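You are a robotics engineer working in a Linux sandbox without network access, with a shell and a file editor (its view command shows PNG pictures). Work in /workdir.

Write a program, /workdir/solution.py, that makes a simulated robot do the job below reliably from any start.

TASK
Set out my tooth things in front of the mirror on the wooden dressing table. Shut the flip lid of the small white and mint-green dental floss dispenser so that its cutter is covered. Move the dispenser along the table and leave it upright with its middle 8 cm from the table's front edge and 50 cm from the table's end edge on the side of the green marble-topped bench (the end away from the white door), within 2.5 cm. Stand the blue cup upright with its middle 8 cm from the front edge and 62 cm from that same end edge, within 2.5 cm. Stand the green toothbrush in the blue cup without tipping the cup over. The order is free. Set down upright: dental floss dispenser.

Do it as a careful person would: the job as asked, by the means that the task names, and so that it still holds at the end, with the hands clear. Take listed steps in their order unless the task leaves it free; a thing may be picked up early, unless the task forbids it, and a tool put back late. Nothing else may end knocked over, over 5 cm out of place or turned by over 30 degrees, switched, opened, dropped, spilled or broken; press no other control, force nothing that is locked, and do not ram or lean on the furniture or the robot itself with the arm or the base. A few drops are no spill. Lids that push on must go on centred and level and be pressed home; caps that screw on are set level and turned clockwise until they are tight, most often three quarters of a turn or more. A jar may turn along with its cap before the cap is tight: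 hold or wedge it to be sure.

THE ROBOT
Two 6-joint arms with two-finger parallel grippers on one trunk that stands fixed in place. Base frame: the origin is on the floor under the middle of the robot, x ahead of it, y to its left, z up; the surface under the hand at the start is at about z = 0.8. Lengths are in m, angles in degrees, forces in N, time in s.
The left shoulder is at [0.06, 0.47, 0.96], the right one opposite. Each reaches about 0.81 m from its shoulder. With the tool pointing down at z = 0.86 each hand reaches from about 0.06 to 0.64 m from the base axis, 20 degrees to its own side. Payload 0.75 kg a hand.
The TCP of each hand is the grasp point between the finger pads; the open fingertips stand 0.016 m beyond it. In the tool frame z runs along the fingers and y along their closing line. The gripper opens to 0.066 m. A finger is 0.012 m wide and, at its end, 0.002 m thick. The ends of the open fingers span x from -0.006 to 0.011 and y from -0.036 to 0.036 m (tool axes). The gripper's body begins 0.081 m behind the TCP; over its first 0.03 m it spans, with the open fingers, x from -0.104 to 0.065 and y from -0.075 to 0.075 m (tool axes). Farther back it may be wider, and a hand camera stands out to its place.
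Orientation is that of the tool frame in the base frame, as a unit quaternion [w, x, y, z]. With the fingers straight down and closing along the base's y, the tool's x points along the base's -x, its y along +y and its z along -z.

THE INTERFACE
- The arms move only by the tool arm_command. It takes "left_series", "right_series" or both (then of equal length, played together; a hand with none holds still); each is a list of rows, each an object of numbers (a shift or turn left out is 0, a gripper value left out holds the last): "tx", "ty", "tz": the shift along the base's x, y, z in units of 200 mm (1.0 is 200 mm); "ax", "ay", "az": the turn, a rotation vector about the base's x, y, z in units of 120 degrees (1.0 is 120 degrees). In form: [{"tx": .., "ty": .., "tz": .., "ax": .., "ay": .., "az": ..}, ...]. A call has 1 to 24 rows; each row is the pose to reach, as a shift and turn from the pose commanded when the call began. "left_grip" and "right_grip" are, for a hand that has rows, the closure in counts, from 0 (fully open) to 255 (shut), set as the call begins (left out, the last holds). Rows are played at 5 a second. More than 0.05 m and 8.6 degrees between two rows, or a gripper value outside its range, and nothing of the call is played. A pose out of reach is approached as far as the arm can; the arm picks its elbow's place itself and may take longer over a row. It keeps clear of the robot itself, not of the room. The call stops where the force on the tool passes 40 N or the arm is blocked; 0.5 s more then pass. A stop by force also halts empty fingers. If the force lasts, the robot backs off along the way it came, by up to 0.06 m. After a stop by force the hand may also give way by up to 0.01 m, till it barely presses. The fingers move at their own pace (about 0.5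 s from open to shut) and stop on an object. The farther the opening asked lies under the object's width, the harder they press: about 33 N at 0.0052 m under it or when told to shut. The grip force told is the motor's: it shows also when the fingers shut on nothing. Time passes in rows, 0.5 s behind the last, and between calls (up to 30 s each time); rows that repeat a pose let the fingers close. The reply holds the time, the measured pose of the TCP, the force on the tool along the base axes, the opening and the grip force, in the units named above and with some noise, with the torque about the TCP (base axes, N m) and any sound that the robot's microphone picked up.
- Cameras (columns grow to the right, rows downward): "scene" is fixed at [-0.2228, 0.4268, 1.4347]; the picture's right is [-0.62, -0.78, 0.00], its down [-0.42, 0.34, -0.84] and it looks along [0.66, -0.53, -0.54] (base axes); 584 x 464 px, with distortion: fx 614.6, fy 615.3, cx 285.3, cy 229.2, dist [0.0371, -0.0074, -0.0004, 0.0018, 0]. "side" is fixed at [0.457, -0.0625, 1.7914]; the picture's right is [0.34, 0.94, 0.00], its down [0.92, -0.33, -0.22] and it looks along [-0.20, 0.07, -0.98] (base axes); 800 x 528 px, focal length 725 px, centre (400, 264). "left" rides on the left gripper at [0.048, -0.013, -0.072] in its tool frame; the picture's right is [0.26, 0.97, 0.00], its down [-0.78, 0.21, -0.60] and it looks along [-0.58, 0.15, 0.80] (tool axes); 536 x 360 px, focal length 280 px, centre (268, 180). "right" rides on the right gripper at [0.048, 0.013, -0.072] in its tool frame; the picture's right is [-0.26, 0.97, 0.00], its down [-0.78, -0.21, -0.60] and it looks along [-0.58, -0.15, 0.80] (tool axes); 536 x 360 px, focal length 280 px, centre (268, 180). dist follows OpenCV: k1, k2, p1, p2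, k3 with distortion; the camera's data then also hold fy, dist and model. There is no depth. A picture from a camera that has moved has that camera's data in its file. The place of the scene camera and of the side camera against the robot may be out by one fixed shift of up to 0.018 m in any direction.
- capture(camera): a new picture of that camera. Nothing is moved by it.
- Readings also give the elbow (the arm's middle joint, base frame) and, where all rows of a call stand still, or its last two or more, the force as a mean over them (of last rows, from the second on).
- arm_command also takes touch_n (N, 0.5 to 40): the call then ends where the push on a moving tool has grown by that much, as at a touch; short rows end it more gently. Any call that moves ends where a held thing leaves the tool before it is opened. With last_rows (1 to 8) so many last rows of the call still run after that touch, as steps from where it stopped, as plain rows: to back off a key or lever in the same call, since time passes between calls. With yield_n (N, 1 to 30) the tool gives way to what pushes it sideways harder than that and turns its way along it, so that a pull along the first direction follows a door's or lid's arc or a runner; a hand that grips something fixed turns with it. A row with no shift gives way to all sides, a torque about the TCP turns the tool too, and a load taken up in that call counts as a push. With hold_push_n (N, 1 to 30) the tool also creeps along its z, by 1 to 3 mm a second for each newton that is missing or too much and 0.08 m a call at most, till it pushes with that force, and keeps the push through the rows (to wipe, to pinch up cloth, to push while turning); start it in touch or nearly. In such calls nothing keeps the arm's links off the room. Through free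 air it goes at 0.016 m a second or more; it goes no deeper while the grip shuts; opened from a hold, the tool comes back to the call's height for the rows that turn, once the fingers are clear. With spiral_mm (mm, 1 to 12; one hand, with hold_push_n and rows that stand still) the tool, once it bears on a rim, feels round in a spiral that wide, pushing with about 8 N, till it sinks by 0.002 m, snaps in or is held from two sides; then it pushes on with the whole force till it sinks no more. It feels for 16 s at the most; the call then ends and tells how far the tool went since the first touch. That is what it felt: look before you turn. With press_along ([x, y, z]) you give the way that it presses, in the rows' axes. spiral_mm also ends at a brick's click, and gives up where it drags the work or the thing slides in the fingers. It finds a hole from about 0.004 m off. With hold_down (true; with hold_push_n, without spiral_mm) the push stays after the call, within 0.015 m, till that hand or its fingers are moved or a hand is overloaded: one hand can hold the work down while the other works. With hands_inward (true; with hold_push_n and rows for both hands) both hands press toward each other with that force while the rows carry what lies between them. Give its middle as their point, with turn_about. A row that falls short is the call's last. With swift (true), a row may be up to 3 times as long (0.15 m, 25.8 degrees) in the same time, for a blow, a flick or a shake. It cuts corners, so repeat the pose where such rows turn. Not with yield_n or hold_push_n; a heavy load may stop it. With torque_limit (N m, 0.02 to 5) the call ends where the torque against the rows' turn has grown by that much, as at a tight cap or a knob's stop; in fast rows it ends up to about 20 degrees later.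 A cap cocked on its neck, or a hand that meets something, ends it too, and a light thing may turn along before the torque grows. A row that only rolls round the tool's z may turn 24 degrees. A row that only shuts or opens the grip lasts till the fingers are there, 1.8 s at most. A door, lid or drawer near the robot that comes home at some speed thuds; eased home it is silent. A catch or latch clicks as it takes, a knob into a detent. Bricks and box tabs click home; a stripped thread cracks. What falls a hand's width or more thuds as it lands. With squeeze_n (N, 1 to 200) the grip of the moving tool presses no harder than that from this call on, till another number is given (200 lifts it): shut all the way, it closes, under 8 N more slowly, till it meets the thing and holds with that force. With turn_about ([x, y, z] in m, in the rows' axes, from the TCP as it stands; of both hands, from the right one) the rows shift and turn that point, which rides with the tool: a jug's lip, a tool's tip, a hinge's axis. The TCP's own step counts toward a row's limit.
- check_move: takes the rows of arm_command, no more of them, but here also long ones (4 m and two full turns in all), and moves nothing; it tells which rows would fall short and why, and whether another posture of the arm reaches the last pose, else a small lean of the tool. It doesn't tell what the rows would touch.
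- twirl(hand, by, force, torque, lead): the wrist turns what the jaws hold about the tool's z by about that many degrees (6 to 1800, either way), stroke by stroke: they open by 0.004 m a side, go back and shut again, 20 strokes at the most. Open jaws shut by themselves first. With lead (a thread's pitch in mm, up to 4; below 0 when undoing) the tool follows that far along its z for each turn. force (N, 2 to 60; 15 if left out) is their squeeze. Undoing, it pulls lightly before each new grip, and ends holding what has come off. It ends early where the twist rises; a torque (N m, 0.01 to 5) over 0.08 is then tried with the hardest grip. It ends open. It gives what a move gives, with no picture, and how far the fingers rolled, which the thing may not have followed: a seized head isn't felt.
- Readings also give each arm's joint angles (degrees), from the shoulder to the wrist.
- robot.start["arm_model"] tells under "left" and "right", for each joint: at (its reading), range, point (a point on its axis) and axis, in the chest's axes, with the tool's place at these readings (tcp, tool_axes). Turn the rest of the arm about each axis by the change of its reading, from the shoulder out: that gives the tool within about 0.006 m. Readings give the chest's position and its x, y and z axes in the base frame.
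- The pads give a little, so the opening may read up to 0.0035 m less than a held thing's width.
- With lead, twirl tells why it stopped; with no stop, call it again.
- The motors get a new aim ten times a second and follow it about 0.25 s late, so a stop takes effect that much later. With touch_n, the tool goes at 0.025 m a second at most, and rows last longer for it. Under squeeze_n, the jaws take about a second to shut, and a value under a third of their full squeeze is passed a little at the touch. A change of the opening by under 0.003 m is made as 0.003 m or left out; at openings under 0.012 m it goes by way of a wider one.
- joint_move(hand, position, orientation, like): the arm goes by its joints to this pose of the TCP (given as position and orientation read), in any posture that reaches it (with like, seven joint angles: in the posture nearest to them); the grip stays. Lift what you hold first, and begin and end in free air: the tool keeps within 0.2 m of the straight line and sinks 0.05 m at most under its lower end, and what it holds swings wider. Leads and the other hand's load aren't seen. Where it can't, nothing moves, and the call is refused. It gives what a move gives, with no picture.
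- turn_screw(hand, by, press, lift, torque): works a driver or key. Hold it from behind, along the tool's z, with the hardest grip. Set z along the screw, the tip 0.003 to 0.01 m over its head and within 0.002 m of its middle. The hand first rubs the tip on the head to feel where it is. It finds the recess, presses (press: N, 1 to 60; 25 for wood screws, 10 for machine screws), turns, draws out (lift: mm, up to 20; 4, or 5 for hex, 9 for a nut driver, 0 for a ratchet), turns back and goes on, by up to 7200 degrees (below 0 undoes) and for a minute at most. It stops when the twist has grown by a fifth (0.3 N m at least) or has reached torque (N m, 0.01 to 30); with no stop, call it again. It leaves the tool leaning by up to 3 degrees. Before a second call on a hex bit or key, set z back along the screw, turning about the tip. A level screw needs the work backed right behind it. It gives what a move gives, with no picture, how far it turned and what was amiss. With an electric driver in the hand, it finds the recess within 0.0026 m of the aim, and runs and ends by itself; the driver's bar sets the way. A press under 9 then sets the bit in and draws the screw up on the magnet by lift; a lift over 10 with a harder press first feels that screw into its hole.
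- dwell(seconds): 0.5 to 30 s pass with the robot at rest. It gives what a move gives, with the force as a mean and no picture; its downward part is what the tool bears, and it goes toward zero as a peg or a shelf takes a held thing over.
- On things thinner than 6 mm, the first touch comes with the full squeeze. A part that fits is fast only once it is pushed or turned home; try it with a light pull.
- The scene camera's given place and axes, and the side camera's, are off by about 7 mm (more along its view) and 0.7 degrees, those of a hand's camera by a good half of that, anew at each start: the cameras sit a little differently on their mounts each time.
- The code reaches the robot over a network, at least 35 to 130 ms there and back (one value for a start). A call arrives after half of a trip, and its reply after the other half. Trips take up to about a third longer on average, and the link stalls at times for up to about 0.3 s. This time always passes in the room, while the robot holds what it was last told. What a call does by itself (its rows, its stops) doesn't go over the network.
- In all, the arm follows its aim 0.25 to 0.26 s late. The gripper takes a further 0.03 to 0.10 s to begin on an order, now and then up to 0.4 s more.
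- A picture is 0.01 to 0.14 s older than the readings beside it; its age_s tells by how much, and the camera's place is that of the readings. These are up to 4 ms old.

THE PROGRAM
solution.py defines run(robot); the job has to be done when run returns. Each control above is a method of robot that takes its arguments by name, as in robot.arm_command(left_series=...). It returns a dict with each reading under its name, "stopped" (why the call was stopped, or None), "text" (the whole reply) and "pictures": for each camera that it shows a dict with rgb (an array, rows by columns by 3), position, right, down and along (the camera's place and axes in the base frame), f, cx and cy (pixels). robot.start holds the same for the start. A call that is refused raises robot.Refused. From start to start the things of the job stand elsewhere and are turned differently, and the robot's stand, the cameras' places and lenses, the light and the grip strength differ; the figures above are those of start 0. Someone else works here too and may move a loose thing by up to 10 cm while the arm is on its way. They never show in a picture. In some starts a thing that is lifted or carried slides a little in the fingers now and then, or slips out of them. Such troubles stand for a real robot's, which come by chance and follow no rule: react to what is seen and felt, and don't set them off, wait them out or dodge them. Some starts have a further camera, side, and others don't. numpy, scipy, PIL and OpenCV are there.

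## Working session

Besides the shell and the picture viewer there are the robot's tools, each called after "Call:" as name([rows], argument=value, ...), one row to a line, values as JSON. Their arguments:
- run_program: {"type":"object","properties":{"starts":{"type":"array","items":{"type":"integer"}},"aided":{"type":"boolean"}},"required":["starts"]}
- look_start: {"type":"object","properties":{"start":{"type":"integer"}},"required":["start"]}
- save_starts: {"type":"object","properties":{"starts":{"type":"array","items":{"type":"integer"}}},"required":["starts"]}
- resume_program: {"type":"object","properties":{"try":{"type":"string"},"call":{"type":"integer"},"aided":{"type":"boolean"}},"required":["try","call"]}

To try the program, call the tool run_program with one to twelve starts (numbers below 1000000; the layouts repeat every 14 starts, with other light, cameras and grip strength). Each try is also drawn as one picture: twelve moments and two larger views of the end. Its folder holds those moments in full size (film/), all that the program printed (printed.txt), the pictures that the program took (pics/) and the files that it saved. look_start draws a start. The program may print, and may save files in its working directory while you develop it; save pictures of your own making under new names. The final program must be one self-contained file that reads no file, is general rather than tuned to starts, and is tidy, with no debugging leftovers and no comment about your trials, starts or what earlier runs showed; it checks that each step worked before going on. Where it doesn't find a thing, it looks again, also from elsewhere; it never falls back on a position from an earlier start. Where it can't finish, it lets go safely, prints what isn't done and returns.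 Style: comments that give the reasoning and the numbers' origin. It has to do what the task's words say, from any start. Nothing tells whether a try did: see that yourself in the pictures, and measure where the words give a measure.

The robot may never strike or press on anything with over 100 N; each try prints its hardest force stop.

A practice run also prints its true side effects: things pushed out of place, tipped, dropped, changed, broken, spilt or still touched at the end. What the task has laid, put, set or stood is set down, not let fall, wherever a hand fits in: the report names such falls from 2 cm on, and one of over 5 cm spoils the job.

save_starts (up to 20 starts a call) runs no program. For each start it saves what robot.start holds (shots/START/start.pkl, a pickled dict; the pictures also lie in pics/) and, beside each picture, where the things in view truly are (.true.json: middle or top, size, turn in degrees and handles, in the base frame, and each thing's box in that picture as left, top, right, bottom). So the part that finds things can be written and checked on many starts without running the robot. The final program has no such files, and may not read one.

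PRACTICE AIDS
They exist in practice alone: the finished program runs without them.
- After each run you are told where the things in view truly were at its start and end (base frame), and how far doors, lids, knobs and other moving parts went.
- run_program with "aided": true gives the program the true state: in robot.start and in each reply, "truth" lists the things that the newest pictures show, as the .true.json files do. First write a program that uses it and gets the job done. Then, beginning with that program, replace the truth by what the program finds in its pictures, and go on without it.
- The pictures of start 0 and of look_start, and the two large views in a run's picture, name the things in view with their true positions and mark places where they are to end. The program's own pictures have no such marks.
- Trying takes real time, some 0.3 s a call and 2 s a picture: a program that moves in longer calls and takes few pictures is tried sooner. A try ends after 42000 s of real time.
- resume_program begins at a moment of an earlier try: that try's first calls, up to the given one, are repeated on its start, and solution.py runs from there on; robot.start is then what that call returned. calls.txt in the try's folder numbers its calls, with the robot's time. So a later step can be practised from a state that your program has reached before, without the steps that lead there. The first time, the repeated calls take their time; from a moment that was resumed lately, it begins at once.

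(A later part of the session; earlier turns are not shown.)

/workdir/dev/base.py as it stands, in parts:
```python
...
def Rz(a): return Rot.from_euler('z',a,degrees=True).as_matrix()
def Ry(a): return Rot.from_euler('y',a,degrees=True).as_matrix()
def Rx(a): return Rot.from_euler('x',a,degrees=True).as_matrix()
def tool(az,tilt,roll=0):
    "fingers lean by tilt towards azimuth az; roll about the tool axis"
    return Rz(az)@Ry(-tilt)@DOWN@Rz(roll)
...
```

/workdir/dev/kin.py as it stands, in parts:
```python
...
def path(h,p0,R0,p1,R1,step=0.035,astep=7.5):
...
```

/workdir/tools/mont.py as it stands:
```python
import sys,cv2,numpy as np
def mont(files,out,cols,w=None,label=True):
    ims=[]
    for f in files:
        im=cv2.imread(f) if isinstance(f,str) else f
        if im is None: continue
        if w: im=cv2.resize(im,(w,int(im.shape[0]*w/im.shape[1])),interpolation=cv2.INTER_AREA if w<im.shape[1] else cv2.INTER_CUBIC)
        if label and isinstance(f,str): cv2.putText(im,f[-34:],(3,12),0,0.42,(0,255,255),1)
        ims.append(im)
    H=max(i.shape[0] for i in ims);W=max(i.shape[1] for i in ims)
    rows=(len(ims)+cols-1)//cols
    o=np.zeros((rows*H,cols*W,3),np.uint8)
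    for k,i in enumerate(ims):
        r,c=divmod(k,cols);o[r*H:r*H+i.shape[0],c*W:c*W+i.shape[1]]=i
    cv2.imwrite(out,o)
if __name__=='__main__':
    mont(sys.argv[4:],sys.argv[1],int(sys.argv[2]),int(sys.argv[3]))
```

View /workdir/view/a.png

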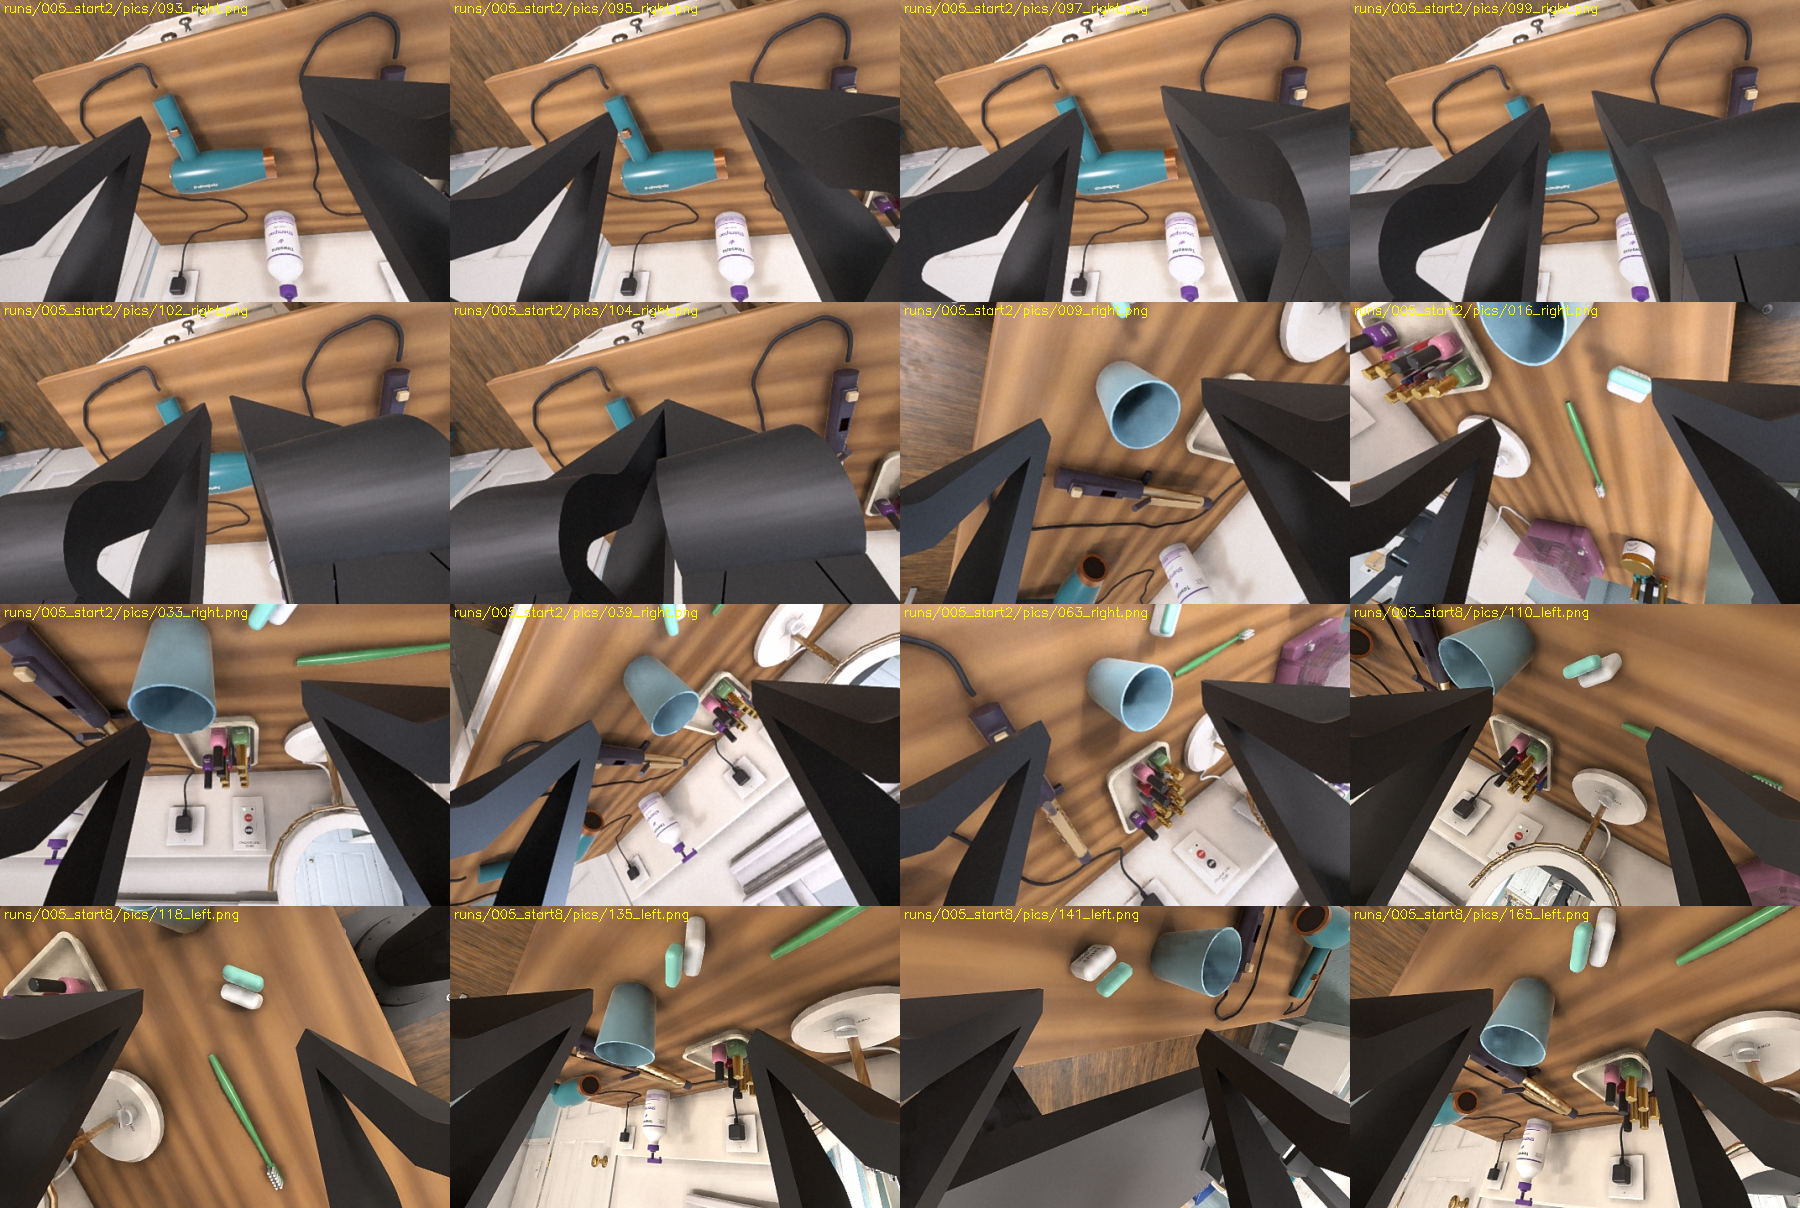

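```bash
cd /workdir; python3 -c "
import cv2,numpy as np,sys
sys.path.insert(0,'tools')
from mont import mont
def c(f,x,y,w,s): return cv2.resize(cv2.imread(f)[y:y+w,x:x+w],(s,s),interpolation=cv2.INTER_CUBIC)
mont([c('runs/005_start8/pics/118_left.png',200,160,200,600),c('runs/005_start8/pics/141_left.png',190,25,100,600),c('runs/005_start8/pics/135_left.png',230,5,100,600),c('runs/002_start0/pics/037_right.png',0,0,220,600),c('runs/002_start0/pics/037_right.png',240,30,150,600),c('runs/002_start0/pics/030_right.png',200,80,200,600)],'view/a.png',3)"
```

```text
(no output)
```

View /workdir/view/a.png

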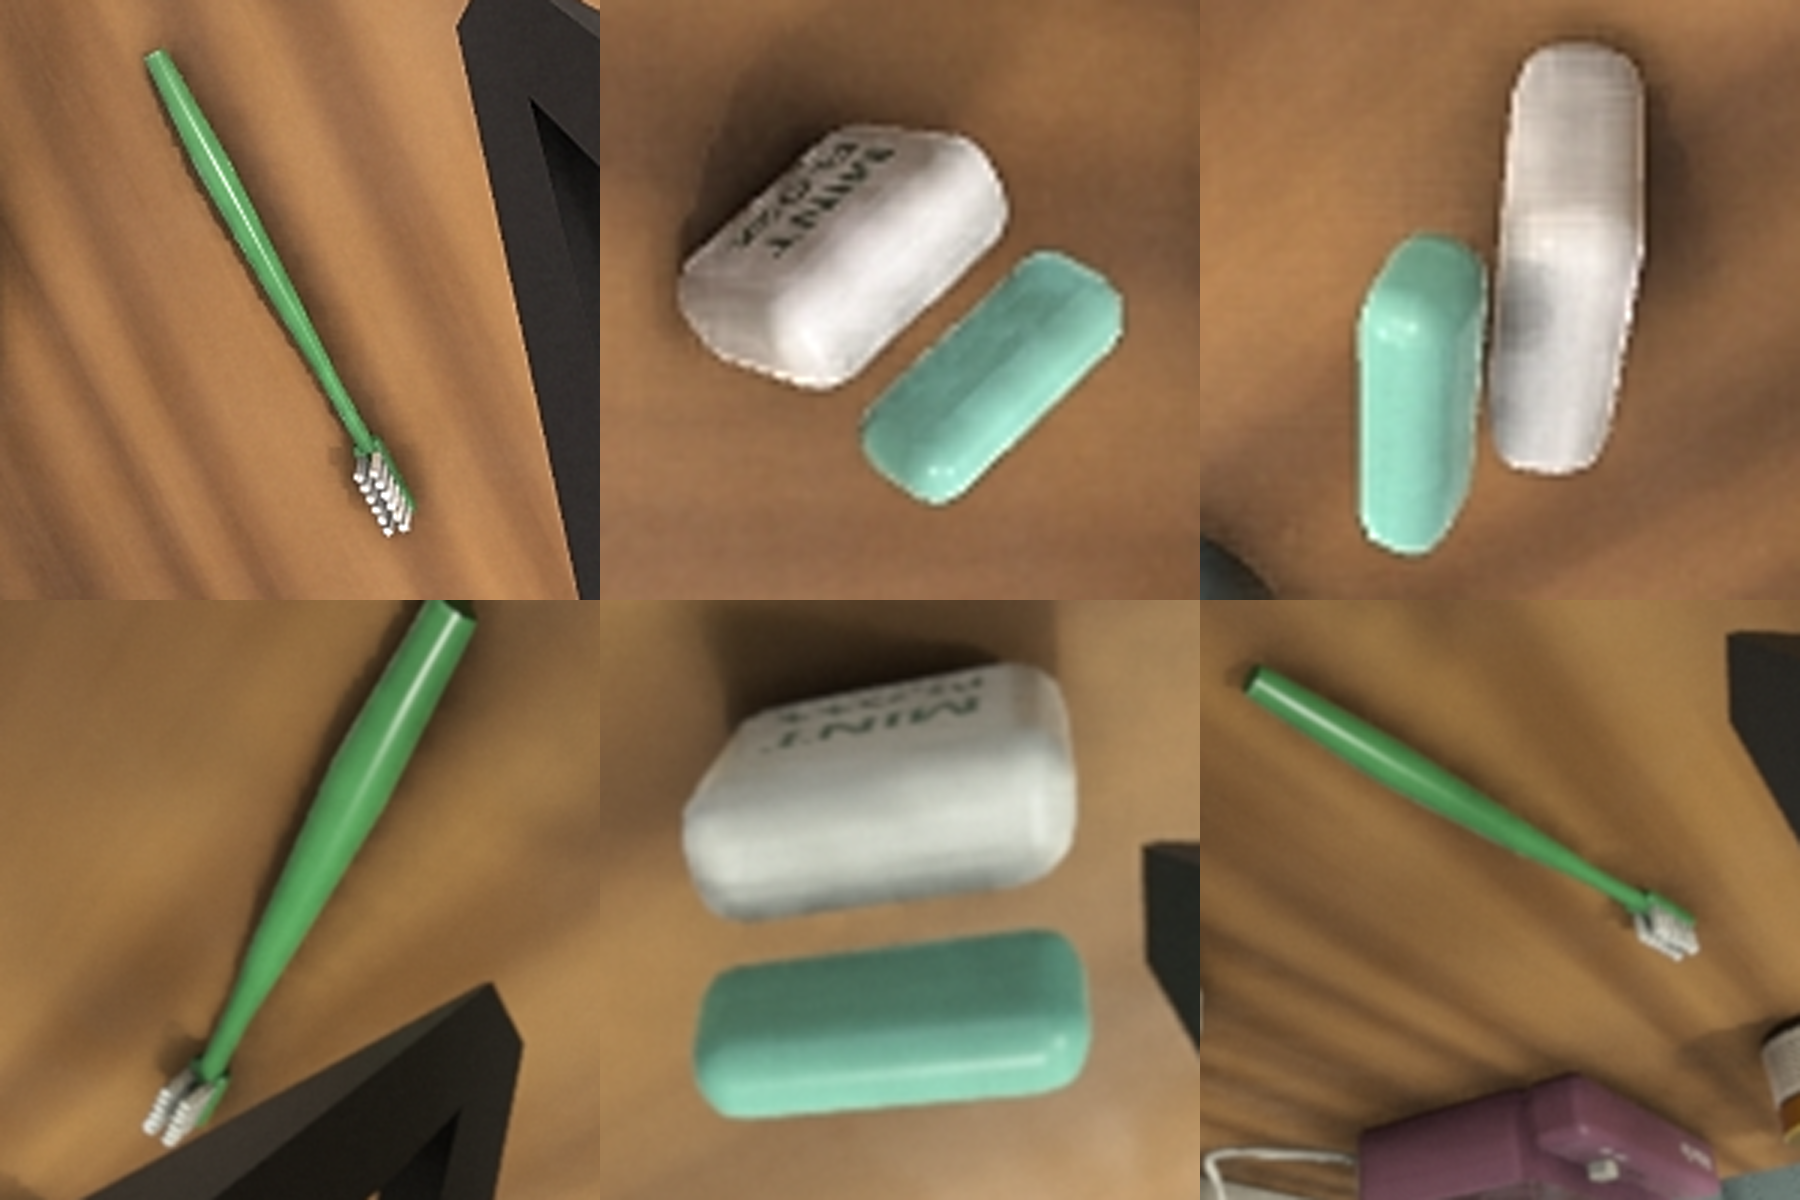

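```bash
cd /workdir; cat > dev/vis.py <<'E'
import cv2
from scipy.ndimage import map_coordinates
MOUNT={'left':(np.array([0.0483,-0.0128,-0.0719]),np.array([[0.2562,0.9666,0.],[-0.7757,0.2054,-0.5968],[-0.5768,0.1529,0.8024]])),
       'right':(np.array([0.0483,0.0128,-0.0729]),np.array([[-0.2562,0.9666,0.],[-0.7757,-0.2054,-0.5968],[-0.5768,-0.1529,0.8024]]))}
def turn(v): return cv2.Rodrigues(np.asarray(v,float))[0]
def finger_edges(gap,side,back=0.035):
    a=np.array([0.0082,0.0004,0.0168]);b=np.array([-0.0018,0,0.0158])
    P=np.array([a+back*np.array([0.213,0.40,-1]),a,b,b+back*np.array([-0.342,0.09,-1])])
    return (P+[0,gap/2,0])*[1,side,1]
def finger_solid(gap,side):
    wedge=np.array([[0.0085,0,0.017],[-0.002,0,0.016],[0.0085,0.002,0.016],[0.0235,0.029,-0.053],[0.0235,0.006,-0.053],[-0.026,0.006,-0.053],[-0.026,0.029,-0.053]])
    base=np.array([[x,y,z] for x,z in((0.022,-0.040),(0.029,-0.047),(0.031,-0.056),(0.0,-0.056)) for y in(0.005,0.029)])
    return [(P+[0,gap/2,0])*[1,side,1] for P in(wedge,base)]
class View:
    def __init__(s,pic,centre=None,axes=None):
        rgb=pic['rgb'];s.f=pic['f'];s.c=np.array([pic['cx'],pic['cy']])-0.5
        if 'dist' in pic:
            K=np.array([[s.f,0,s.c[0]],[0,pic.get('fy',s.f),s.c[1]],[0,0,1]]);N=K.copy();N[1,1]=s.f
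            rgb=cv2.undistort(rgb,K,np.asarray(pic['dist'],float),None,N)
        s.rgb=rgb;s.centre=np.array(pic['position']) if centre is None else centre
        s.axes=np.array([pic['right'],pic['down'],pic['along']]) if axes is None else axes
        s.smooth=cv2.GaussianBlur(rgb.astype(np.float32),(0,0),0.8)
        s.hue,s.sat,s.val=cv2.split(cv2.cvtColor(s.smooth/255,cv2.COLOR_RGB2HSV))
        s.seen=np.ones(rgb.shape[:2],np.float32)
        r,g,b=cv2.split(s.smooth+6)
        cool=np.log((g+b)/(2*r))
        s.wood=(s.hue>15)&(s.hue<50)&(s.sat>0.25)&(s.val>0.3)
        level=np.median(cool[s.wood]) if s.wood.any() else -0.5
        s.thing=np.clip(1-cool/level,0,1)
    def project(s,P):
        q=(P-s.centre)@s.axes.T
        return s.f*q[...,:2]/np.maximum(q[...,2:],0.004)+s.c
    def rays(s,px):
        px=np.asarray(px,float);d=np.concatenate([(px-s.c)/s.f,np.ones(px.shape[:-1]+(1,))],-1)@s.axes
        return d/np.linalg.norm(d,axis=-1,keepdims=True)
    def on_level(s,px,z):
        d=s.rays(px);return s.centre+d*((z-s.centre[2])/np.minimum(d[...,2:],-1e-3))
    def draw(s,clouds):
        m=np.zeros(s.seen.shape,np.uint8)
        for P in clouds: cv2.fillConvexPoly(m,cv2.convexHull(np.round(np.clip(s.project(P),-9e3,9e3)*8).astype(np.int32)),1,shift=3)
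        return m
def sample(img,px,outside=0.):
    px=px.astype(np.float32)
    return cv2.remap(img,px[...,0],px[...,1],cv2.INTER_LINEAR,borderMode=cv2.BORDER_CONSTANT,borderValue=outside)
def find_steps(view,inside,at,normal,reach,least=0.3):
    t=np.arange(-reach-3,reach+3.1,0.5);px=at[:,None]+normal[:,None]*t[None,:,None]
    p=sample(inside,px);seen=sample(view.seen,px)
    k=np.r_[np.ones(6),0,-np.ones(6)][None]/6
    step=cv2.filter2D(p,-1,k);free=cv2.blur(seen,(13,1))>0.99
    score=np.where(free,step*(1-0.3*np.abs(t)/reach),0)[:,6:-6]
    j=score.argmax(1)+6;i=np.arange(len(at))
    ok=(score.max(1)>0)&(step[i,j]>least)&(j>6)&(j<len(t)-7)&free[i,j-1]&free[i,j+1]
    g=(np.gradient(sample(view.smooth,px),axis=1)**2).sum(2)*np.exp(-((t[None]-t[j][:,None])/2.)**2)+1e-9
    return (g*t).sum(1)/g.sum(1),ok
def outline(view,clouds,spacing=3.):
    "points along the outer outline: the two model points each lies between, its share, and the outward normal"
    polys=[];out=[];first=0
    for P in clouds:
        u=view.project(P);h=cv2.convexHull(u.astype(np.float32),returnPoints=False)[:,0]
        e=u[np.roll(h,-1)]-u[h];L=np.linalg.norm(e,axis=1)+1e-9;n=np.c_[e[:,1],-e[:,0]]/L[:,None]
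        cum=np.r_[0,np.cumsum(L)];m=int(np.clip(cum[-1]/spacing,16,110));d=(np.arange(m)+.5)*cum[-1]/m
        k=np.searchsorted(cum,d)-1;w=(d-cum[k])/L[k]
        out.append((first+h[k],first+np.roll(h,-1)[k],w,n[k],u[h[k]]+w[:,None]*e[k]));polys.append((n,(n*u[h]).sum(1)));first+=len(P)
    res=[]
    for i,o in enumerate(out):
        keep=np.ones(len(o[0]),bool)
        for j,(n,d) in enumerate(polys):
            if j!=i: keep&=((o[4]+2*o[3])@n.T-d).max(1)>0
        res.append([a[keep] for a in o])
    return [np.concatenate(a) for a in zip(*res)]
def fit(terms,x,prior,sigma,reaches=(12,8,5,3,3),noise=3.):
    x=np.array(x,float);sigma=np.array(sigma,float);free=np.flatnonzero(sigma>0)
    for reach in reaches:
        obs=[]
        for view,model in terms:
            a,b,w,n,u=outline(view,model(x));off,ok=find_steps(view,view.thing,u,n,reach)
            obs.append((a[ok],b[ok],w[ok,None],n[ok],((u+n*off[:,None])*n).sum(1)[ok],(sample(view.seen,u[None])[0]>.99).sum()))
        def miss(x):
            r=[]
            for (view,model),(a,b,w,n,d,_) in zip(terms,obs):
                u=view.project(np.vstack(model(x)));r.append(((u[a]*(1-w)+u[b]*w)*n).sum(1)-d)
            return np.concatenate(r)
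        r=miss(x);J=np.zeros((len(r),len(free)))
        for k,i in enumerate(free):
            y=x.copy();y[i]+=sigma[i]*1e-3;J[:,k]=(miss(y)-r)*1e3
        z=(x-prior)[free]/sigma[free];d=np.zeros(len(free));scale=max(reach/4,0.7)
        for _ in range(5):
            W=1/(1+((r+J@d)/scale)**2)/noise**2
            H=J.T@(J*W[:,None])+np.eye(len(free));d=-np.linalg.solve(H,J.T@(W*r)+z)
        x[free]+=d*sigma[free]
    r=miss(x);sd=np.zeros(len(x));sd[free]=np.sqrt(np.diag(np.linalg.inv(H)))*sigma[free]
    return x,dict(good=int((np.abs(r)<1.5).sum()),n=sum(o[5] for o in obs),sd=sd,med=float(np.median(np.abs(r))) if len(r) else 9)
def rounded_box(size,r):
    a=np.linspace(0,np.pi/2,4)
    d=np.unique(np.round([[np.cos(u)*np.cos(v),np.sin(u)*np.cos(v),np.sin(v)] for u in a for v in a],6),axis=0)
    return np.vstack([(np.array(size)/2-r+r*d)*[i,j,k] for i in(-1,1) for j in(-1,1) for k in(-1,1)])
def rings(profile,n=32):
    a=np.arange(n)*2*np.pi/n
    return np.vstack([np.c_[r*np.cos(a),r*np.sin(a),np.full(n,z)] for z,r in profile])
def mount_fit(h,pic,gap,x=None):
    c,C=MOUNT[h];v=View(pic);dark=np.clip(1.3-v.val/np.median(v.val[v.wood])*1.3+0.3,0,1).astype(np.float32)
    t=np.linspace(.1,.9,16)[:,None];P=[];T=[]
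    for side in(-1,1):
        q=finger_edges(gap,side)
        for i in range(3): P.append(q[i]*(1-t)+q[i+1]*t);T.append(np.tile((q[i]-q[i+1])*side,(len(t),1)))
    P=np.vstack(P);T=np.vstack(T);sig=np.array([.004]*3+[.007]*3);x=np.zeros(6) if x is None else x.copy()
    def px(x,P):
        v.centre=c+x[:3];v.axes=C@turn(x[3:]);return v.project(P)
    for reach in(30,16,8,4,3):
        u=px(x,P);e=px(x,P+T*.01)-u;n=np.c_[e[:,1],-e[:,0]]/np.linalg.norm(e,axis=1)[:,None]
        off,ok=find_steps(v,dark,u,n,reach)
        J=np.array([((px(x+sig*np.eye(6)[i]*1e-3,P)-u)*n).sum(1)*1e3 for i in range(6)]).T[ok];r=-off[ok];d=np.zeros(6)
        for _ in range(8):
            W=1/(1+((r+J@d)/max(reach/5,.5))**2);d=-np.linalg.solve(J.T@(J*W[:,None])+np.eye(6),J.T@(W*r)+x/sig)
        x+=d*sig
    return x,(np.abs(r+J@d)<1).sum()/len(P)
def pose_of(o,h):
    q=o[h+'_orientation'];return np.array(o[h+'_position']),Rot.from_quat([*q[1:],q[0]]).as_matrix()
def hand_view(h,pic,mount,gap):
    c,C=MOUNT[h];A=np.array([pic['right'],pic['down'],pic['along']])
    U,_,Vt=np.linalg.svd(A.T@C);R=U@Vt;p=pic['position']-R@c
    v=View(pic,p+R@(c+mount[:3]),C@turn(mount[3:])@R.T);v.tcp=p;v.tool=R
    m=v.draw([p+P@R.T for side in(-1,1) for P in finger_solid(gap,side)])
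    v.seen=1-cv2.dilate(m,np.ones((5,5),np.uint8)).astype(np.float32)
    return v
def overlay(v,clouds,s=1):
    im=cv2.resize(v.rgb[:,:,::-1].copy(),None,fx=s,fy=s,interpolation=cv2.INTER_CUBIC)
    for P in clouds: cv2.polylines(im,[cv2.convexHull(np.round(((v.project(P)+.5)*s-.5)*8).astype(np.int32))],True,(0,0,255),1,cv2.LINE_AA,3)
    return im
E
cat > tools/t1.py <<'E'
exec(open('dev/base.py').read());exec(open('dev/kin.py').read());exec(open('dev/vis.py').read())
sys.path.insert(0,'tools');from mont import mont
X=[]
for s in range(60):
    st=pickle.load(open(f'shots/{s}/start.pkl','rb'))
    for h in('left','right'):
        x,q=mount_fit(h,st['pictures'][h],.066);X.append([*x,q])
X=np.array(X);print(X.mean(0),X.std(0),np.sort(X[:,6])[:10])
L=pickle.load(open('runs/005_start2/log.pkl','rb'))
ims=[];last=None;ms=[]
for n,k,o in L:
    if 'left_position' in o:last=o
    if n=='capture' and k['camera']=='right':
        gap=last['right_finger_gap']
        if gap>.06: m,q=mount_fit('right',o['pictures']['right'],gap);ms.append([*m,q])
        v=hand_view('right',o['pictures']['right'],m,gap)
        ims.append(overlay(v,[v.tcp+P@v.tool.T for side in(-1,1) for P in finger_solid(gap,side)]))
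print(np.mean(ms,0),np.std(ms,0),np.min(ms,0))
mont(ims[-6:],'view/a.png',3)
E
python3 tools/t1.py
```

```text
[-0.0004  0.0004  0.0003  0.0005 -0.     -0.0004  0.8193] [0.0034 0.0024 0.004  0.0028 0.0026 0.0043 0.0868] [0.5729 0.6146 0.6146 0.625  0.6458 0.6562 0.6667 0.6667 0.6667 0.6667]
[-0.0033  0.0003  0.0008 -0.      0.0015  0.0012  0.8594] [0.     0.0001 0.0001 0.0008 0.0006 0.0005 0.0597] [-0.0034  0.0001  0.0007 -0.0016  0.0001  0.0003  0.7708]
```

View /workdir/view/a.png

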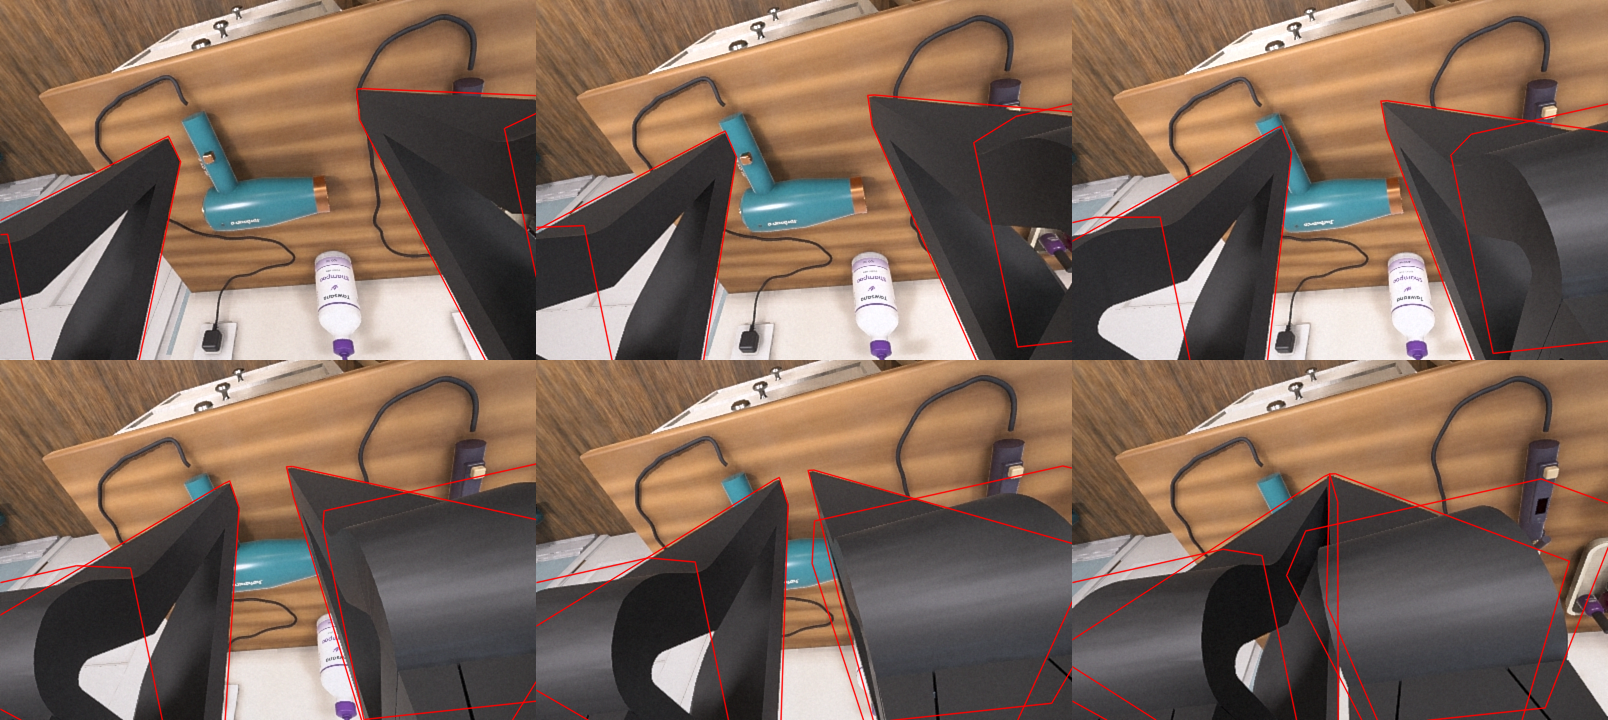

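```bash
cd /workdir; cat > tools/t2.py <<'E'
exec(open('dev/base.py').read());exec(open('dev/kin.py').read());exec(open('dev/vis.py').read())
sys.path.insert(0,'tools');from mont import mont
import functools
rb=functools.lru_cache(200)(rounded_box)
S0=np.array([.0345,.029,.085,.005,.004,.040,.012,.016, .0035,.0055,.005,.0027,.0055,-.04,.0,.035])
def things(T,S):
    cup=rings([(0,S[1]),(S[2],S[0])])+[*T['rinse cup']['centre'][:2],.8]
    t=T['dental floss box'];R=Rz(t['yaw']);o=np.array([*t['centre'][:2],.8])
    body=(rb((.04,.016,.036),S[3])+[0,0,.018])@R.T+o
    lid=((rb((S[5],S[7],S[6]),S[4])+[0,-.008,.006])@Rx(-110).T+[0,.008,.036])@R.T+o
    t=T['toothbrush'];R=Rz(t['yaw'])@Ry(90);o=np.array([*t['centre'][:2],.8+S[12]])
    h=rings([(-.093,S[8]),(S[13],S[9]),(S[14],S[10]),(S[15],S[11])],12)@R.T+o
    n=rings([(S[15],S[11]),(.065,S[11])],12)@R.T+o
    hd=(rb((.028,.011,.014),.002)+[.079,0,.009])@Rz(t['yaw']).T+[*t['centre'][:2],.8]
    return [cup,body,lid,h,n,hd]
rows=[]
for run in sys.argv[1:]:
    L=pickle.load(open(f'runs/{run}/log.pkl','rb'));T={t['name']:t for t in L[0][2]['truth']}
    M={h:mount_fit(h,L[0][2]['pictures'][h],.066)[0] for h in('left','right')}
    qs=[]
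    for n,k,o in L:
        if 'left_position' in o:last=o;qs.append(o)
        if n=='capture' and k['camera'] in M:
            h=k['camera'];v=hand_view(h,o['pictures'][h],M[h],last[h+'_finger_gap'])
            if abs(v.tcp[1])>.38: continue
            C=things(T,S0)
            mv=lambda C,x,v=v:[(P-v.tcp-x[3:6])@turn(x[:3])+v.tcp for P in C]
            # coarse search over the turn
            best=[];th=cv2.GaussianBlur(v.thing,(0,0),2)
            for a in np.radians(np.arange(-8,8.1,2)):
              for b in np.radians(np.arange(-8,8.1,2)):
                x=np.r_[v.axes[0]*a+v.axes[1]*b,0,0,0];_,_,_,nn,u=outline(v,mv(C,x),6)
                best.append((((sample(th,(u-4*nn)[None])-sample(th,(u+4*nn)[None]))*sample(v.seen,u[None])).sum(),x))
            best.sort(key=lambda b:-b[0]);res=[fit([(v,lambda x:mv(C,x))],b[1],np.zeros(6),[.1]*3+[.02]*3,(14,10,8,5,5,3,3)) for b in best[:3]]
            x,i=max(res,key=lambda r:r[1]['good'])
            rows.append(dict(run=run,h=h,v=v,x=x,i=i,T=T,last=last,qs=list(qs)))
good=[r for r in rows if r['i']['good']>120]
S=S0.copy()
for it in range(2):
    sub=good[::4];N=len(S)
    cache={}
    def mk(r,j):
        def m(z):
            key=(r['run'],z[:N].tobytes())
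            if key not in cache: cache[key]=things(r['T'],z[:N])
            x=z[N+6*j:N+6*j+6];v=r['v'];return [(P-v.tcp-x[3:6])@turn(x[:3])+v.tcp for P in cache[key]]
        return m
    z=np.r_[S,np.concatenate([r['x'] for r in sub])]
    z,i=fit([(r['v'],mk(r,j)) for j,r in enumerate(sub)],z,np.r_[S0,np.zeros(6*len(sub))],[.002]*2+[0.0002]+[.002]*10+[.02]*3+([.1]*3+[.02]*3)*len(sub),(3,3))
    S=z[:N];print(S*1000,i['med'])
    for r in rows:
        C=things(r['T'],S);v=r['v'];r['x'],r['i']=fit([(v,lambda x:[(P-v.tcp-x[3:6])@turn(x[:3])+v.tcp for P in C])],r['x'],np.zeros(6),[.1]*3+[.02]*3,(4,3,3))
ims=[]
for r in rows:
    v=r.pop('v');x=r['x'];r['tcp']=v.tcp;r['tool']=v.tool
    ims.append(overlay(v,[(P-v.tcp-x[3:6])@turn(x[:3])+v.tcp for P in things(r['T'],S)]))
    r['qs']=[o[r['h']+'_joint angles'] for o in r['qs']];r['last']={k:w for k,w in r['last'].items() if k not in('pictures','truth')}
mont(ims[::len(ims)//9][:9],'view/a.png',3)
pickle.dump(rows,open('view/rows.pkl','wb'))
E
time python3 tools/t2.py 005_start0 005_start2 005_start8; cat > tools/t3.py <<'E'
import pickle,numpy as np
np.set_printoptions(precision=1,suppress=True,linewidth=200,floatmode='fixed',sign=' ')
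for r in pickle.load(open('view/rows.pkl','rb')):
    if r['run']=='005_start2' and r['h']=='right':
        x=r['x'];print(r['i']['good'],r['i']['n'],'rot',np.degrees(x[:3]),'tool',np.degrees(r['tool'].T@x[:3]),'pos',x[3:]*1000,'sd',np.degrees(r['i']['sd'][:3]).max().round(1),(r['i']['sd'][3:].max()*1000).round(1),np.delete(r['qs'][-1],2).round().astype(int))
E
python3 tools/t3.py
```

```text
[ 35.035   28.4916  84.8576   6.0335   4.7808  39.7455  11.9484  16.9913   3.4066   5.8152   4.4691   2.8675   5.4497 -48.9747  -0.1255  34.2859] 0.21906401022306454
[ 35.0408  28.4716  84.8547   6.0523   4.7791  39.7257  11.949   17.0117   3.3586   5.807    4.5074   2.8709   5.4296 -49.4584  -1.1702  34.5104] 0.22614018955260917
161 167 rot [-2.8 -1.9  2.2] tool [-1.7  0.8 -3.5] pos [-2.9  1.2 -4.9] sd 0.6 2.6 [  36  -13  125   31   35 -139]
121 124 rot [-1.6 -2.9  1.3] tool [-1.2 -2.6 -2.1] pos [ 2.2  2.6 -1.1] sd 1.0 2.9 [ 59  15  84  -7  66 112]
241 256 rot [-2.1 -3.1  0.0] tool [ 2.1 -3.0 -0.1] pos [ 1.3  1.3 -3.1] sd 0.7 2.3 [ 54  35  47   1  97  54]
198 218 rot [-1.4 -3.2  2.6] tool [ 2.1 -0.3 -3.8] pos [-0.5  5.3 -1.1] sd 0.5 1.4 [ 61   0 116 -23  36 -11]
183 193 rot [-1.5 -3.7  1.5] tool [ 3.6  0.7 -2.1] pos [ 1.2  3.3  0.4] sd 0.7 1.9 [ 62  18  83 -16  67 -20]
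200 203 rot [-3.0 -2.7  0.2] tool [ 2.1  3.4 -0.7] pos [ 1.1  1.1 -5.4] sd 0.7 2.1 [ 42  19  66  10  88 -57]
198 203 rot [-2.9 -2.6  0.3] tool [ 2.1  3.3 -0.7] pos [ 1.0  0.7 -5.1] sd 0.7 2.1 [ 42  20  64  10  89 -57]
210 214 rot [-3.0 -2.7  0.3] tool [ 2.1  3.4 -0.7] pos [ 1.0  1.0 -5.5] sd 0.6 1.7 [ 41  22  64  10  89 -57]
210 215 rot [-3.0 -2.7  0.3] tool [ 2.1  3.4 -0.7] pos [ 1.0  1.0 -5.3] sd 0.6 1.7 [ 42  22  64  10  89 -56]
216 218 rot [-3.1 -1.9  1.7] tool [ 2.2  1.6 -2.9] pos [-2.6  0.6 -7.5] sd 0.6 2.0 [ 35  -8 116  28  50 -26]
247 263 rot [-1.4 -3.4  1.3] tool [ 1.1 -3.4 -1.6] pos [ 1.6  6.2  1.6] sd 0.5 1.5 [ 67  24  81 -26  69  69]
186 188 rot [-3.5 -2.1  0.8] tool [ 0.8  3.9 -1.1] pos [-0.5  0.9 -7.5] sd 0.6 1.5 [ 34  20  75  23  80 -73]
124 141 rot [-0.2 -3.8  1.5] tool [-2.8 -2.4 -1.7] pos [ 0.0  8.3  2.7] sd 0.9 3.9 [ 81  11  96 -38  65 132]
184 185 rot [-3.6 -1.3  1.9] tool [ 4.0  0.6 -1.4] pos [ -4.7   0.6 -10.0] sd 0.5 1.3 [ 27  19  91  41  71   2]
227 238 rot [-2.4 -3.3 -0.6] tool [ 1.8 -3.6  0.5] pos [-0.4  2.5 -3.6] sd 0.8 2.8 [  55   39   36    0  105   64]
246 253 rot [-2.7 -3.4 -0.5] tool [ 2.1 -3.8  0.6] pos [-0.1  3.5 -3.9] sd 0.7 2.3 [  55   41   35    0  105   64]
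245 253 rot [-2.7 -3.5 -0.5] tool [ 2.1 -3.8  0.6] pos [-0.3  3.6 -3.7] sd 0.7 2.3 [  55   42   35    0  105   64]
253 259 rot [-2.3 -3.5 -0.5] tool [ 1.7 -3.9  0.6] pos [ 0.1  3.8 -2.6] sd 0.7 2.3 [  55   42   35    0  105   64]
242 256 rot [-2.9 -3.3 -0.0] tool [-3.0  3.3 -0.1] pos [-0.8  2.0 -4.5] sd 0.7 1.8 [  43   36   44   11   99 -136]
216 227 rot [-3.1 -2.8  1.2] tool [ 2.4  3.3 -1.4] pos [-0.2  0.6 -6.0] sd 0.5 0.7 [ 43  30  69  15  78 -53]
212 216 rot [-3.1 -1.4  2.0] tool [ 2.9  0.2 -2.7] pos [-3.8  0.5 -8.9] sd 0.6 1.9 [ 30  -6 116  39  52  12]
164 185 rot [-2.4 -2.7  1.2] tool [ 2.8 -1.8 -1.9] pos [ 0.5  0.7 -4.0] sd 0.6 1.5 [ 49  21  77   7  72  35]
155 164 rot [-2.4 -3.2  0.6] tool [ 3.4 -2.0 -0.7] pos [ 1.1  1.3 -3.3] sd 0.6 1.3 [ 51  35  56   2  88  30]
241 250 rot [-2.1 -3.2  1.4] tool [ 1.5 -3.1 -2.1] pos [ 0.8  2.8 -2.4] sd 0.5 1.3 [56 22 81 -4 66 63]
249 259 rot [-2.2 -3.2  1.3] tool [ 1.5 -3.1 -2.1] pos [ 0.8  2.8 -2.4] sd 0.6 1.4 [56 21 82 -4 65 64]
240 248 rot [-2.1 -3.2  1.4] tool [ 1.5 -3.1 -2.1] pos [ 1.0  2.9 -2.3] sd 0.5 1.3 [55 22 82 -4 65 63]
241 251 rot [-2.0 -3.2  1.5] tool [ 1.4 -3.1 -2.2] pos [ 0.8  2.8 -2.0] sd 0.5 1.2 [56 22 81 -4 65 64]
191 196 rot [-2.5 -3.1 -0.3] tool [ 2.3  3.3  0.5] pos [ 0.8  1.9 -4.0] sd 0.7 1.9 [ 50  40  38   2 104 -56]
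176 201 rot [-0.8 -3.6  1.4] tool [ 2.2 -2.8 -1.6] pos [ 2.5  6.1  2.2] sd 0.7 3.2 [ 74  14  90 -28  71  45]
183 189 rot [-2.8 -2.7  0.9] tool [ 2.0 -2.8 -2.0] pos [ 0.7  1.8 -4.9] sd 0.7 2.5 [ 48  10  87  10  67  60]
208 214 rot [-3.0 -2.7  1.0] tool [ 2.2  3.2 -1.4] pos [ 0.1  0.6 -5.6] sd 0.6 1.0 [ 43  26  71  14  77 -51]
real	0m36.863s
user	0m36.416s
sys	0m1.657s
```

View /workdir/view/a.png

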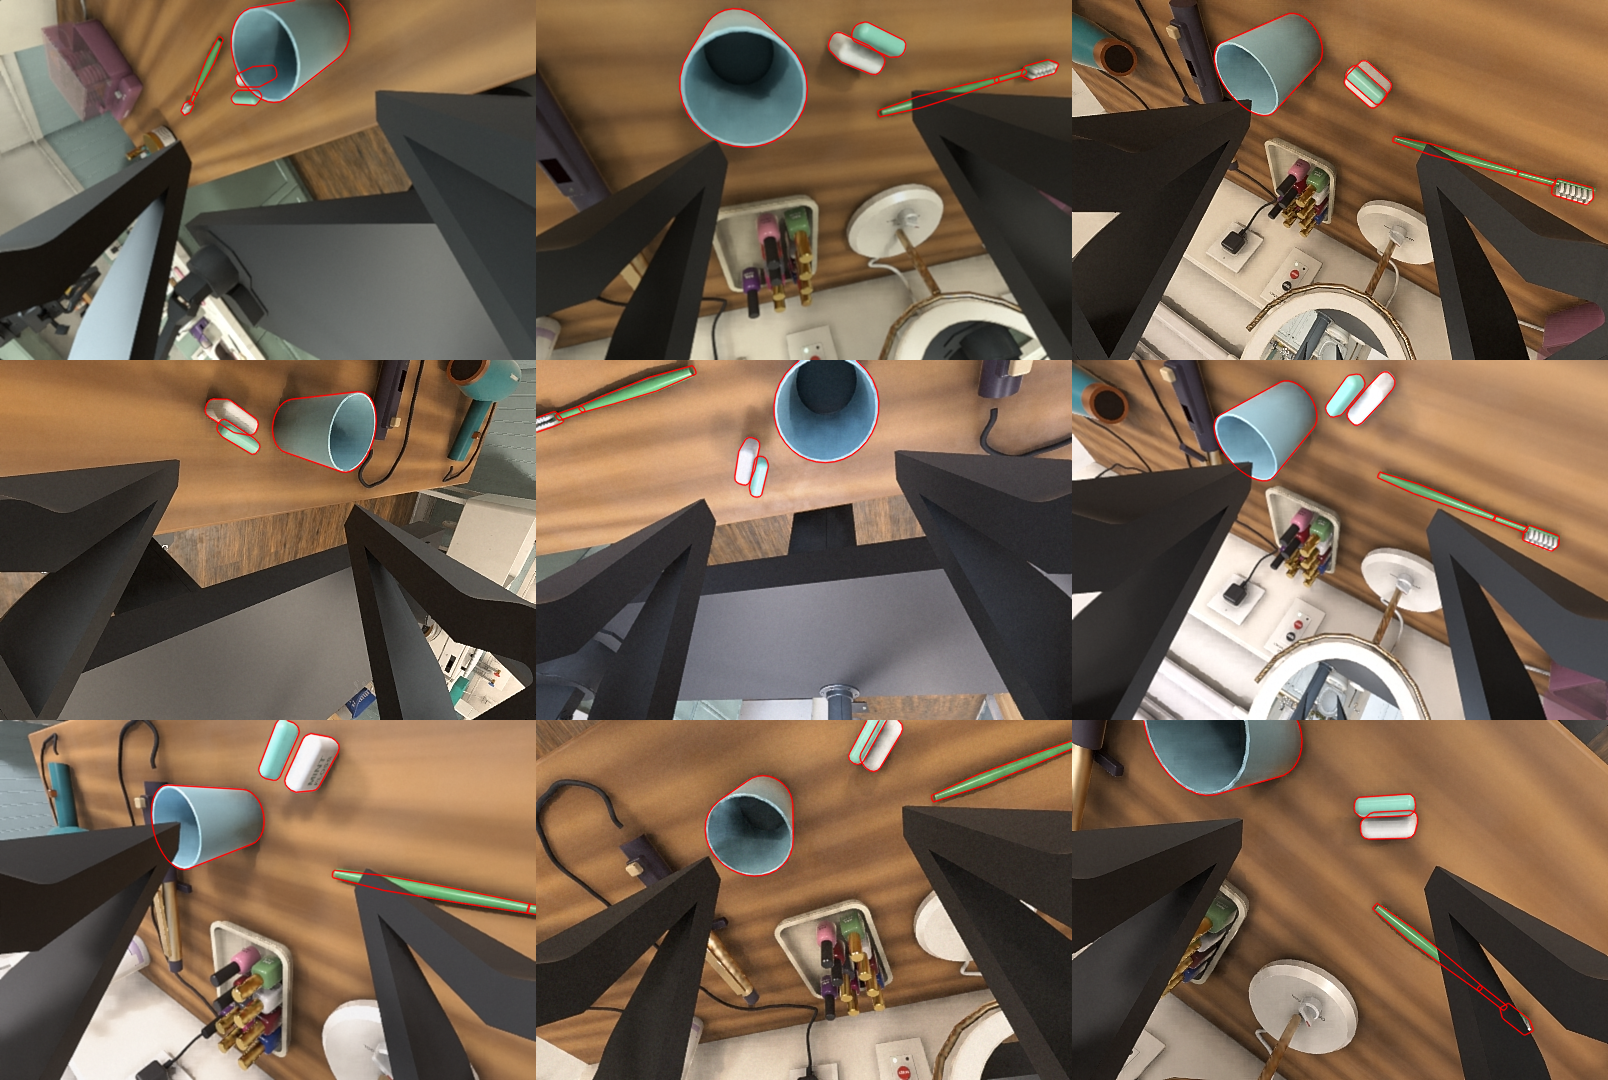

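```bash
cd /workdir; cat > tools/t4.py <<'E'
import pickle,numpy as np
from scipy.spatial.transform import Rotation as Rot
np.set_printoptions(precision=2,suppress=True,linewidth=200,floatmode='fixed',sign=' ')
rows=pickle.load(open('view/rows.pkl','rb'))
def chain(m,q):
    R=np.eye(3);t=np.zeros(3);A=[];P=[]
    for i in(0,1,3,4,5,6):
        a=R@np.array(m['axis'][i]);p=R@np.array(m['point'][i])+t;A.append(a);P.append(p)
        Q=Rot.from_rotvec(a/np.linalg.norm(a)*np.radians(q[i]-m['at'][i])).as_matrix();R=Q@R;t=Q@(t-p)+p
    return np.array(A),np.array(P)+[0,0,.96],R@m['tcp']+t+[0,0,.96]
for run in sorted({r['run'] for r in rows}):
  am=pickle.load(open(f'runs/{run}/log.pkl','rb'))[0][2]['arm_model']
  for h in('right','left'):
    rs=[r for r in rows if r['run']==run and r['h']==h and r['i']['good']>150 and r['i']['good']>.8*r['i']['n']]
    for variant in('joint','joint+grav','joint+grav+toolpos'):
      Js=[];ys=[]
      for r in rs:
        A,P,tcp=chain(am[h],r['qs'][-1]);J=np.r_[A.T,np.cross(A,tcp-P).T]
        cols=[J]
        if 'grav' in variant:
            com=[(P[1]+P[2])/2,(P[2]+P[4])/2,P[4]+(tcp-P[4])*.35];ms=[.8,.8,.9]
            tau=[sum(m*np.cross(c-P[j],[0,0,-9.8])@A[j] for c,m in list(zip(com,ms))[k:]) for j,k in((1,0),(2,1),(3,2),(4,2))]
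            cols.append(J[:,1:5]*tau)
        if 'toolpos' in variant: cols.append(np.r_[np.zeros((3,3)),r['tool']]*.1)
        W=np.array([1/np.radians(.2)]*3+[1000]*3)[:,None]
        Js.append(np.hstack(cols)*W);ys.append(r['x']*W[:,0])
      J=np.vstack(Js);y=np.concatenate(ys);c=np.linalg.solve(J.T@J+np.eye(J.shape[1])/.1**2,J.T@y);res=(y-J@c).reshape(-1,6)*([.2]*3+[1]*3)
      print(run,h,len(rs),variant,np.degrees(c),'rms',np.sqrt((res**2).mean(0)))
E
python3 tools/t4.py
```

```text
005_start0 right 30 joint [ 1.17 -0.43  1.14 -1.30 -2.56  0.21] rms [ 0.44  0.45  0.24  1.69  2.60  3.29]
005_start0 right 30 joint+grav [ 1.18 -1.40  8.92 -1.29 -2.59  0.22  0.11 -1.99  0.46 -1.11] rms [ 0.45  0.35  0.24  1.44  2.49  2.63]
005_start0 right 30 joint+grav+toolpos [ 1.12 -1.72  9.20 -1.26 -2.27  0.20  0.13 -2.13  0.93 -0.20  0.35  0.64  2.19] rms [ 0.45  0.31  0.17  1.47  1.90  2.57]
005_start0 left 25 joint [-0.09  0.68 -0.71 -0.08  1.08 -1.12] rms [ 0.34  0.24  0.30  0.64  1.12  0.83]
005_start0 left 25 joint+grav [-0.09  0.89  0.20 -0.08  0.94 -1.11 -0.02 -0.25  0.02  1.40] rms [ 0.29  0.20  0.29  0.73  1.26  0.88]
005_start0 left 25 joint+grav+toolpos [-0.13  0.85 -0.45 -0.09  0.92 -1.16 -0.02 -0.07  0.03  1.36  0.06 -0.36 -0.06] rms [ 0.28  0.20  0.29  0.82  1.27  0.81]
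005_start2 right 29 joint [ 1.61  0.48 -0.21 -4.11 -0.32  1.06] rms [ 0.17  0.20  0.15  0.66  0.65  0.81]
005_start2 right 29 joint+grav [ 1.61  0.59  0.69 -4.12 -0.34  1.06 -0.02 -0.23 -0.22  0.19] rms [ 0.16  0.21  0.16  0.63  0.62  0.76]
005_start2 right 29 joint+grav+toolpos [ 1.58  0.47  0.85 -4.12 -0.23  1.04 -0.01 -0.30 -0.06  0.45  0.08  0.19  0.72] rms [ 0.17  0.20  0.14  0.53  0.69  0.71]
005_start2 left 29 joint [ 0.17  0.95 -0.95 -1.48  1.66 -1.06] rms [ 0.24  0.20  0.16  0.83  0.78  1.37]
005_start2 left 29 joint+grav [ 0.16  1.54 -0.82 -1.47  1.69 -1.07 -0.08 -0.04 -0.25 -0.21] rms [ 0.23  0.22  0.16  0.76  0.75  1.03]
005_start2 left 29 joint+grav+toolpos [ 0.12  1.27 -0.87 -1.47  1.74 -1.10 -0.06 -0.02 -0.04  0.08  0.25 -0.28  0.72] rms [ 0.24  0.20  0.17  0.62  0.74  0.92]
005_start8 right 29 joint [-0.33  0.35 -0.23  0.04  0.66 -1.59] rms [ 0.14  0.16  0.10  0.49  0.77  0.74]
005_start8 right 29 joint+grav [-0.33  0.48 -0.13  0.04  0.67 -1.60 -0.02 -0.03 -0.13 -0.12] rms [ 0.15  0.16  0.10  0.47  0.77  0.67]
005_start8 right 29 joint+grav+toolpos [-0.33  0.37  0.10  0.04  0.74 -1.59 -0.02 -0.09  0.03  0.05 -0.12 -0.03  0.45] rms [ 0.15  0.15  0.09  0.39  0.77  0.67]
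005_start8 left 30 joint [-1.15  1.38 -1.97  1.29  3.59 -0.71] rms [ 0.35  0.30  0.23  1.05  1.35  1.54]
005_start8 left 30 joint+grav [-1.15  2.37 -3.79  1.34  3.49 -0.70 -0.11  0.43  0.62  0.75] rms [ 0.32  0.26  0.24  1.17  1.33  1.09]
005_start8 left 30 joint+grav+toolpos [-1.17  2.39 -4.24  1.35  3.50 -0.73 -0.11  0.55  0.60  0.45 -0.30 -0.28 -0.28] rms [ 0.31  0.26  0.23  1.17  1.34  1.07]
```

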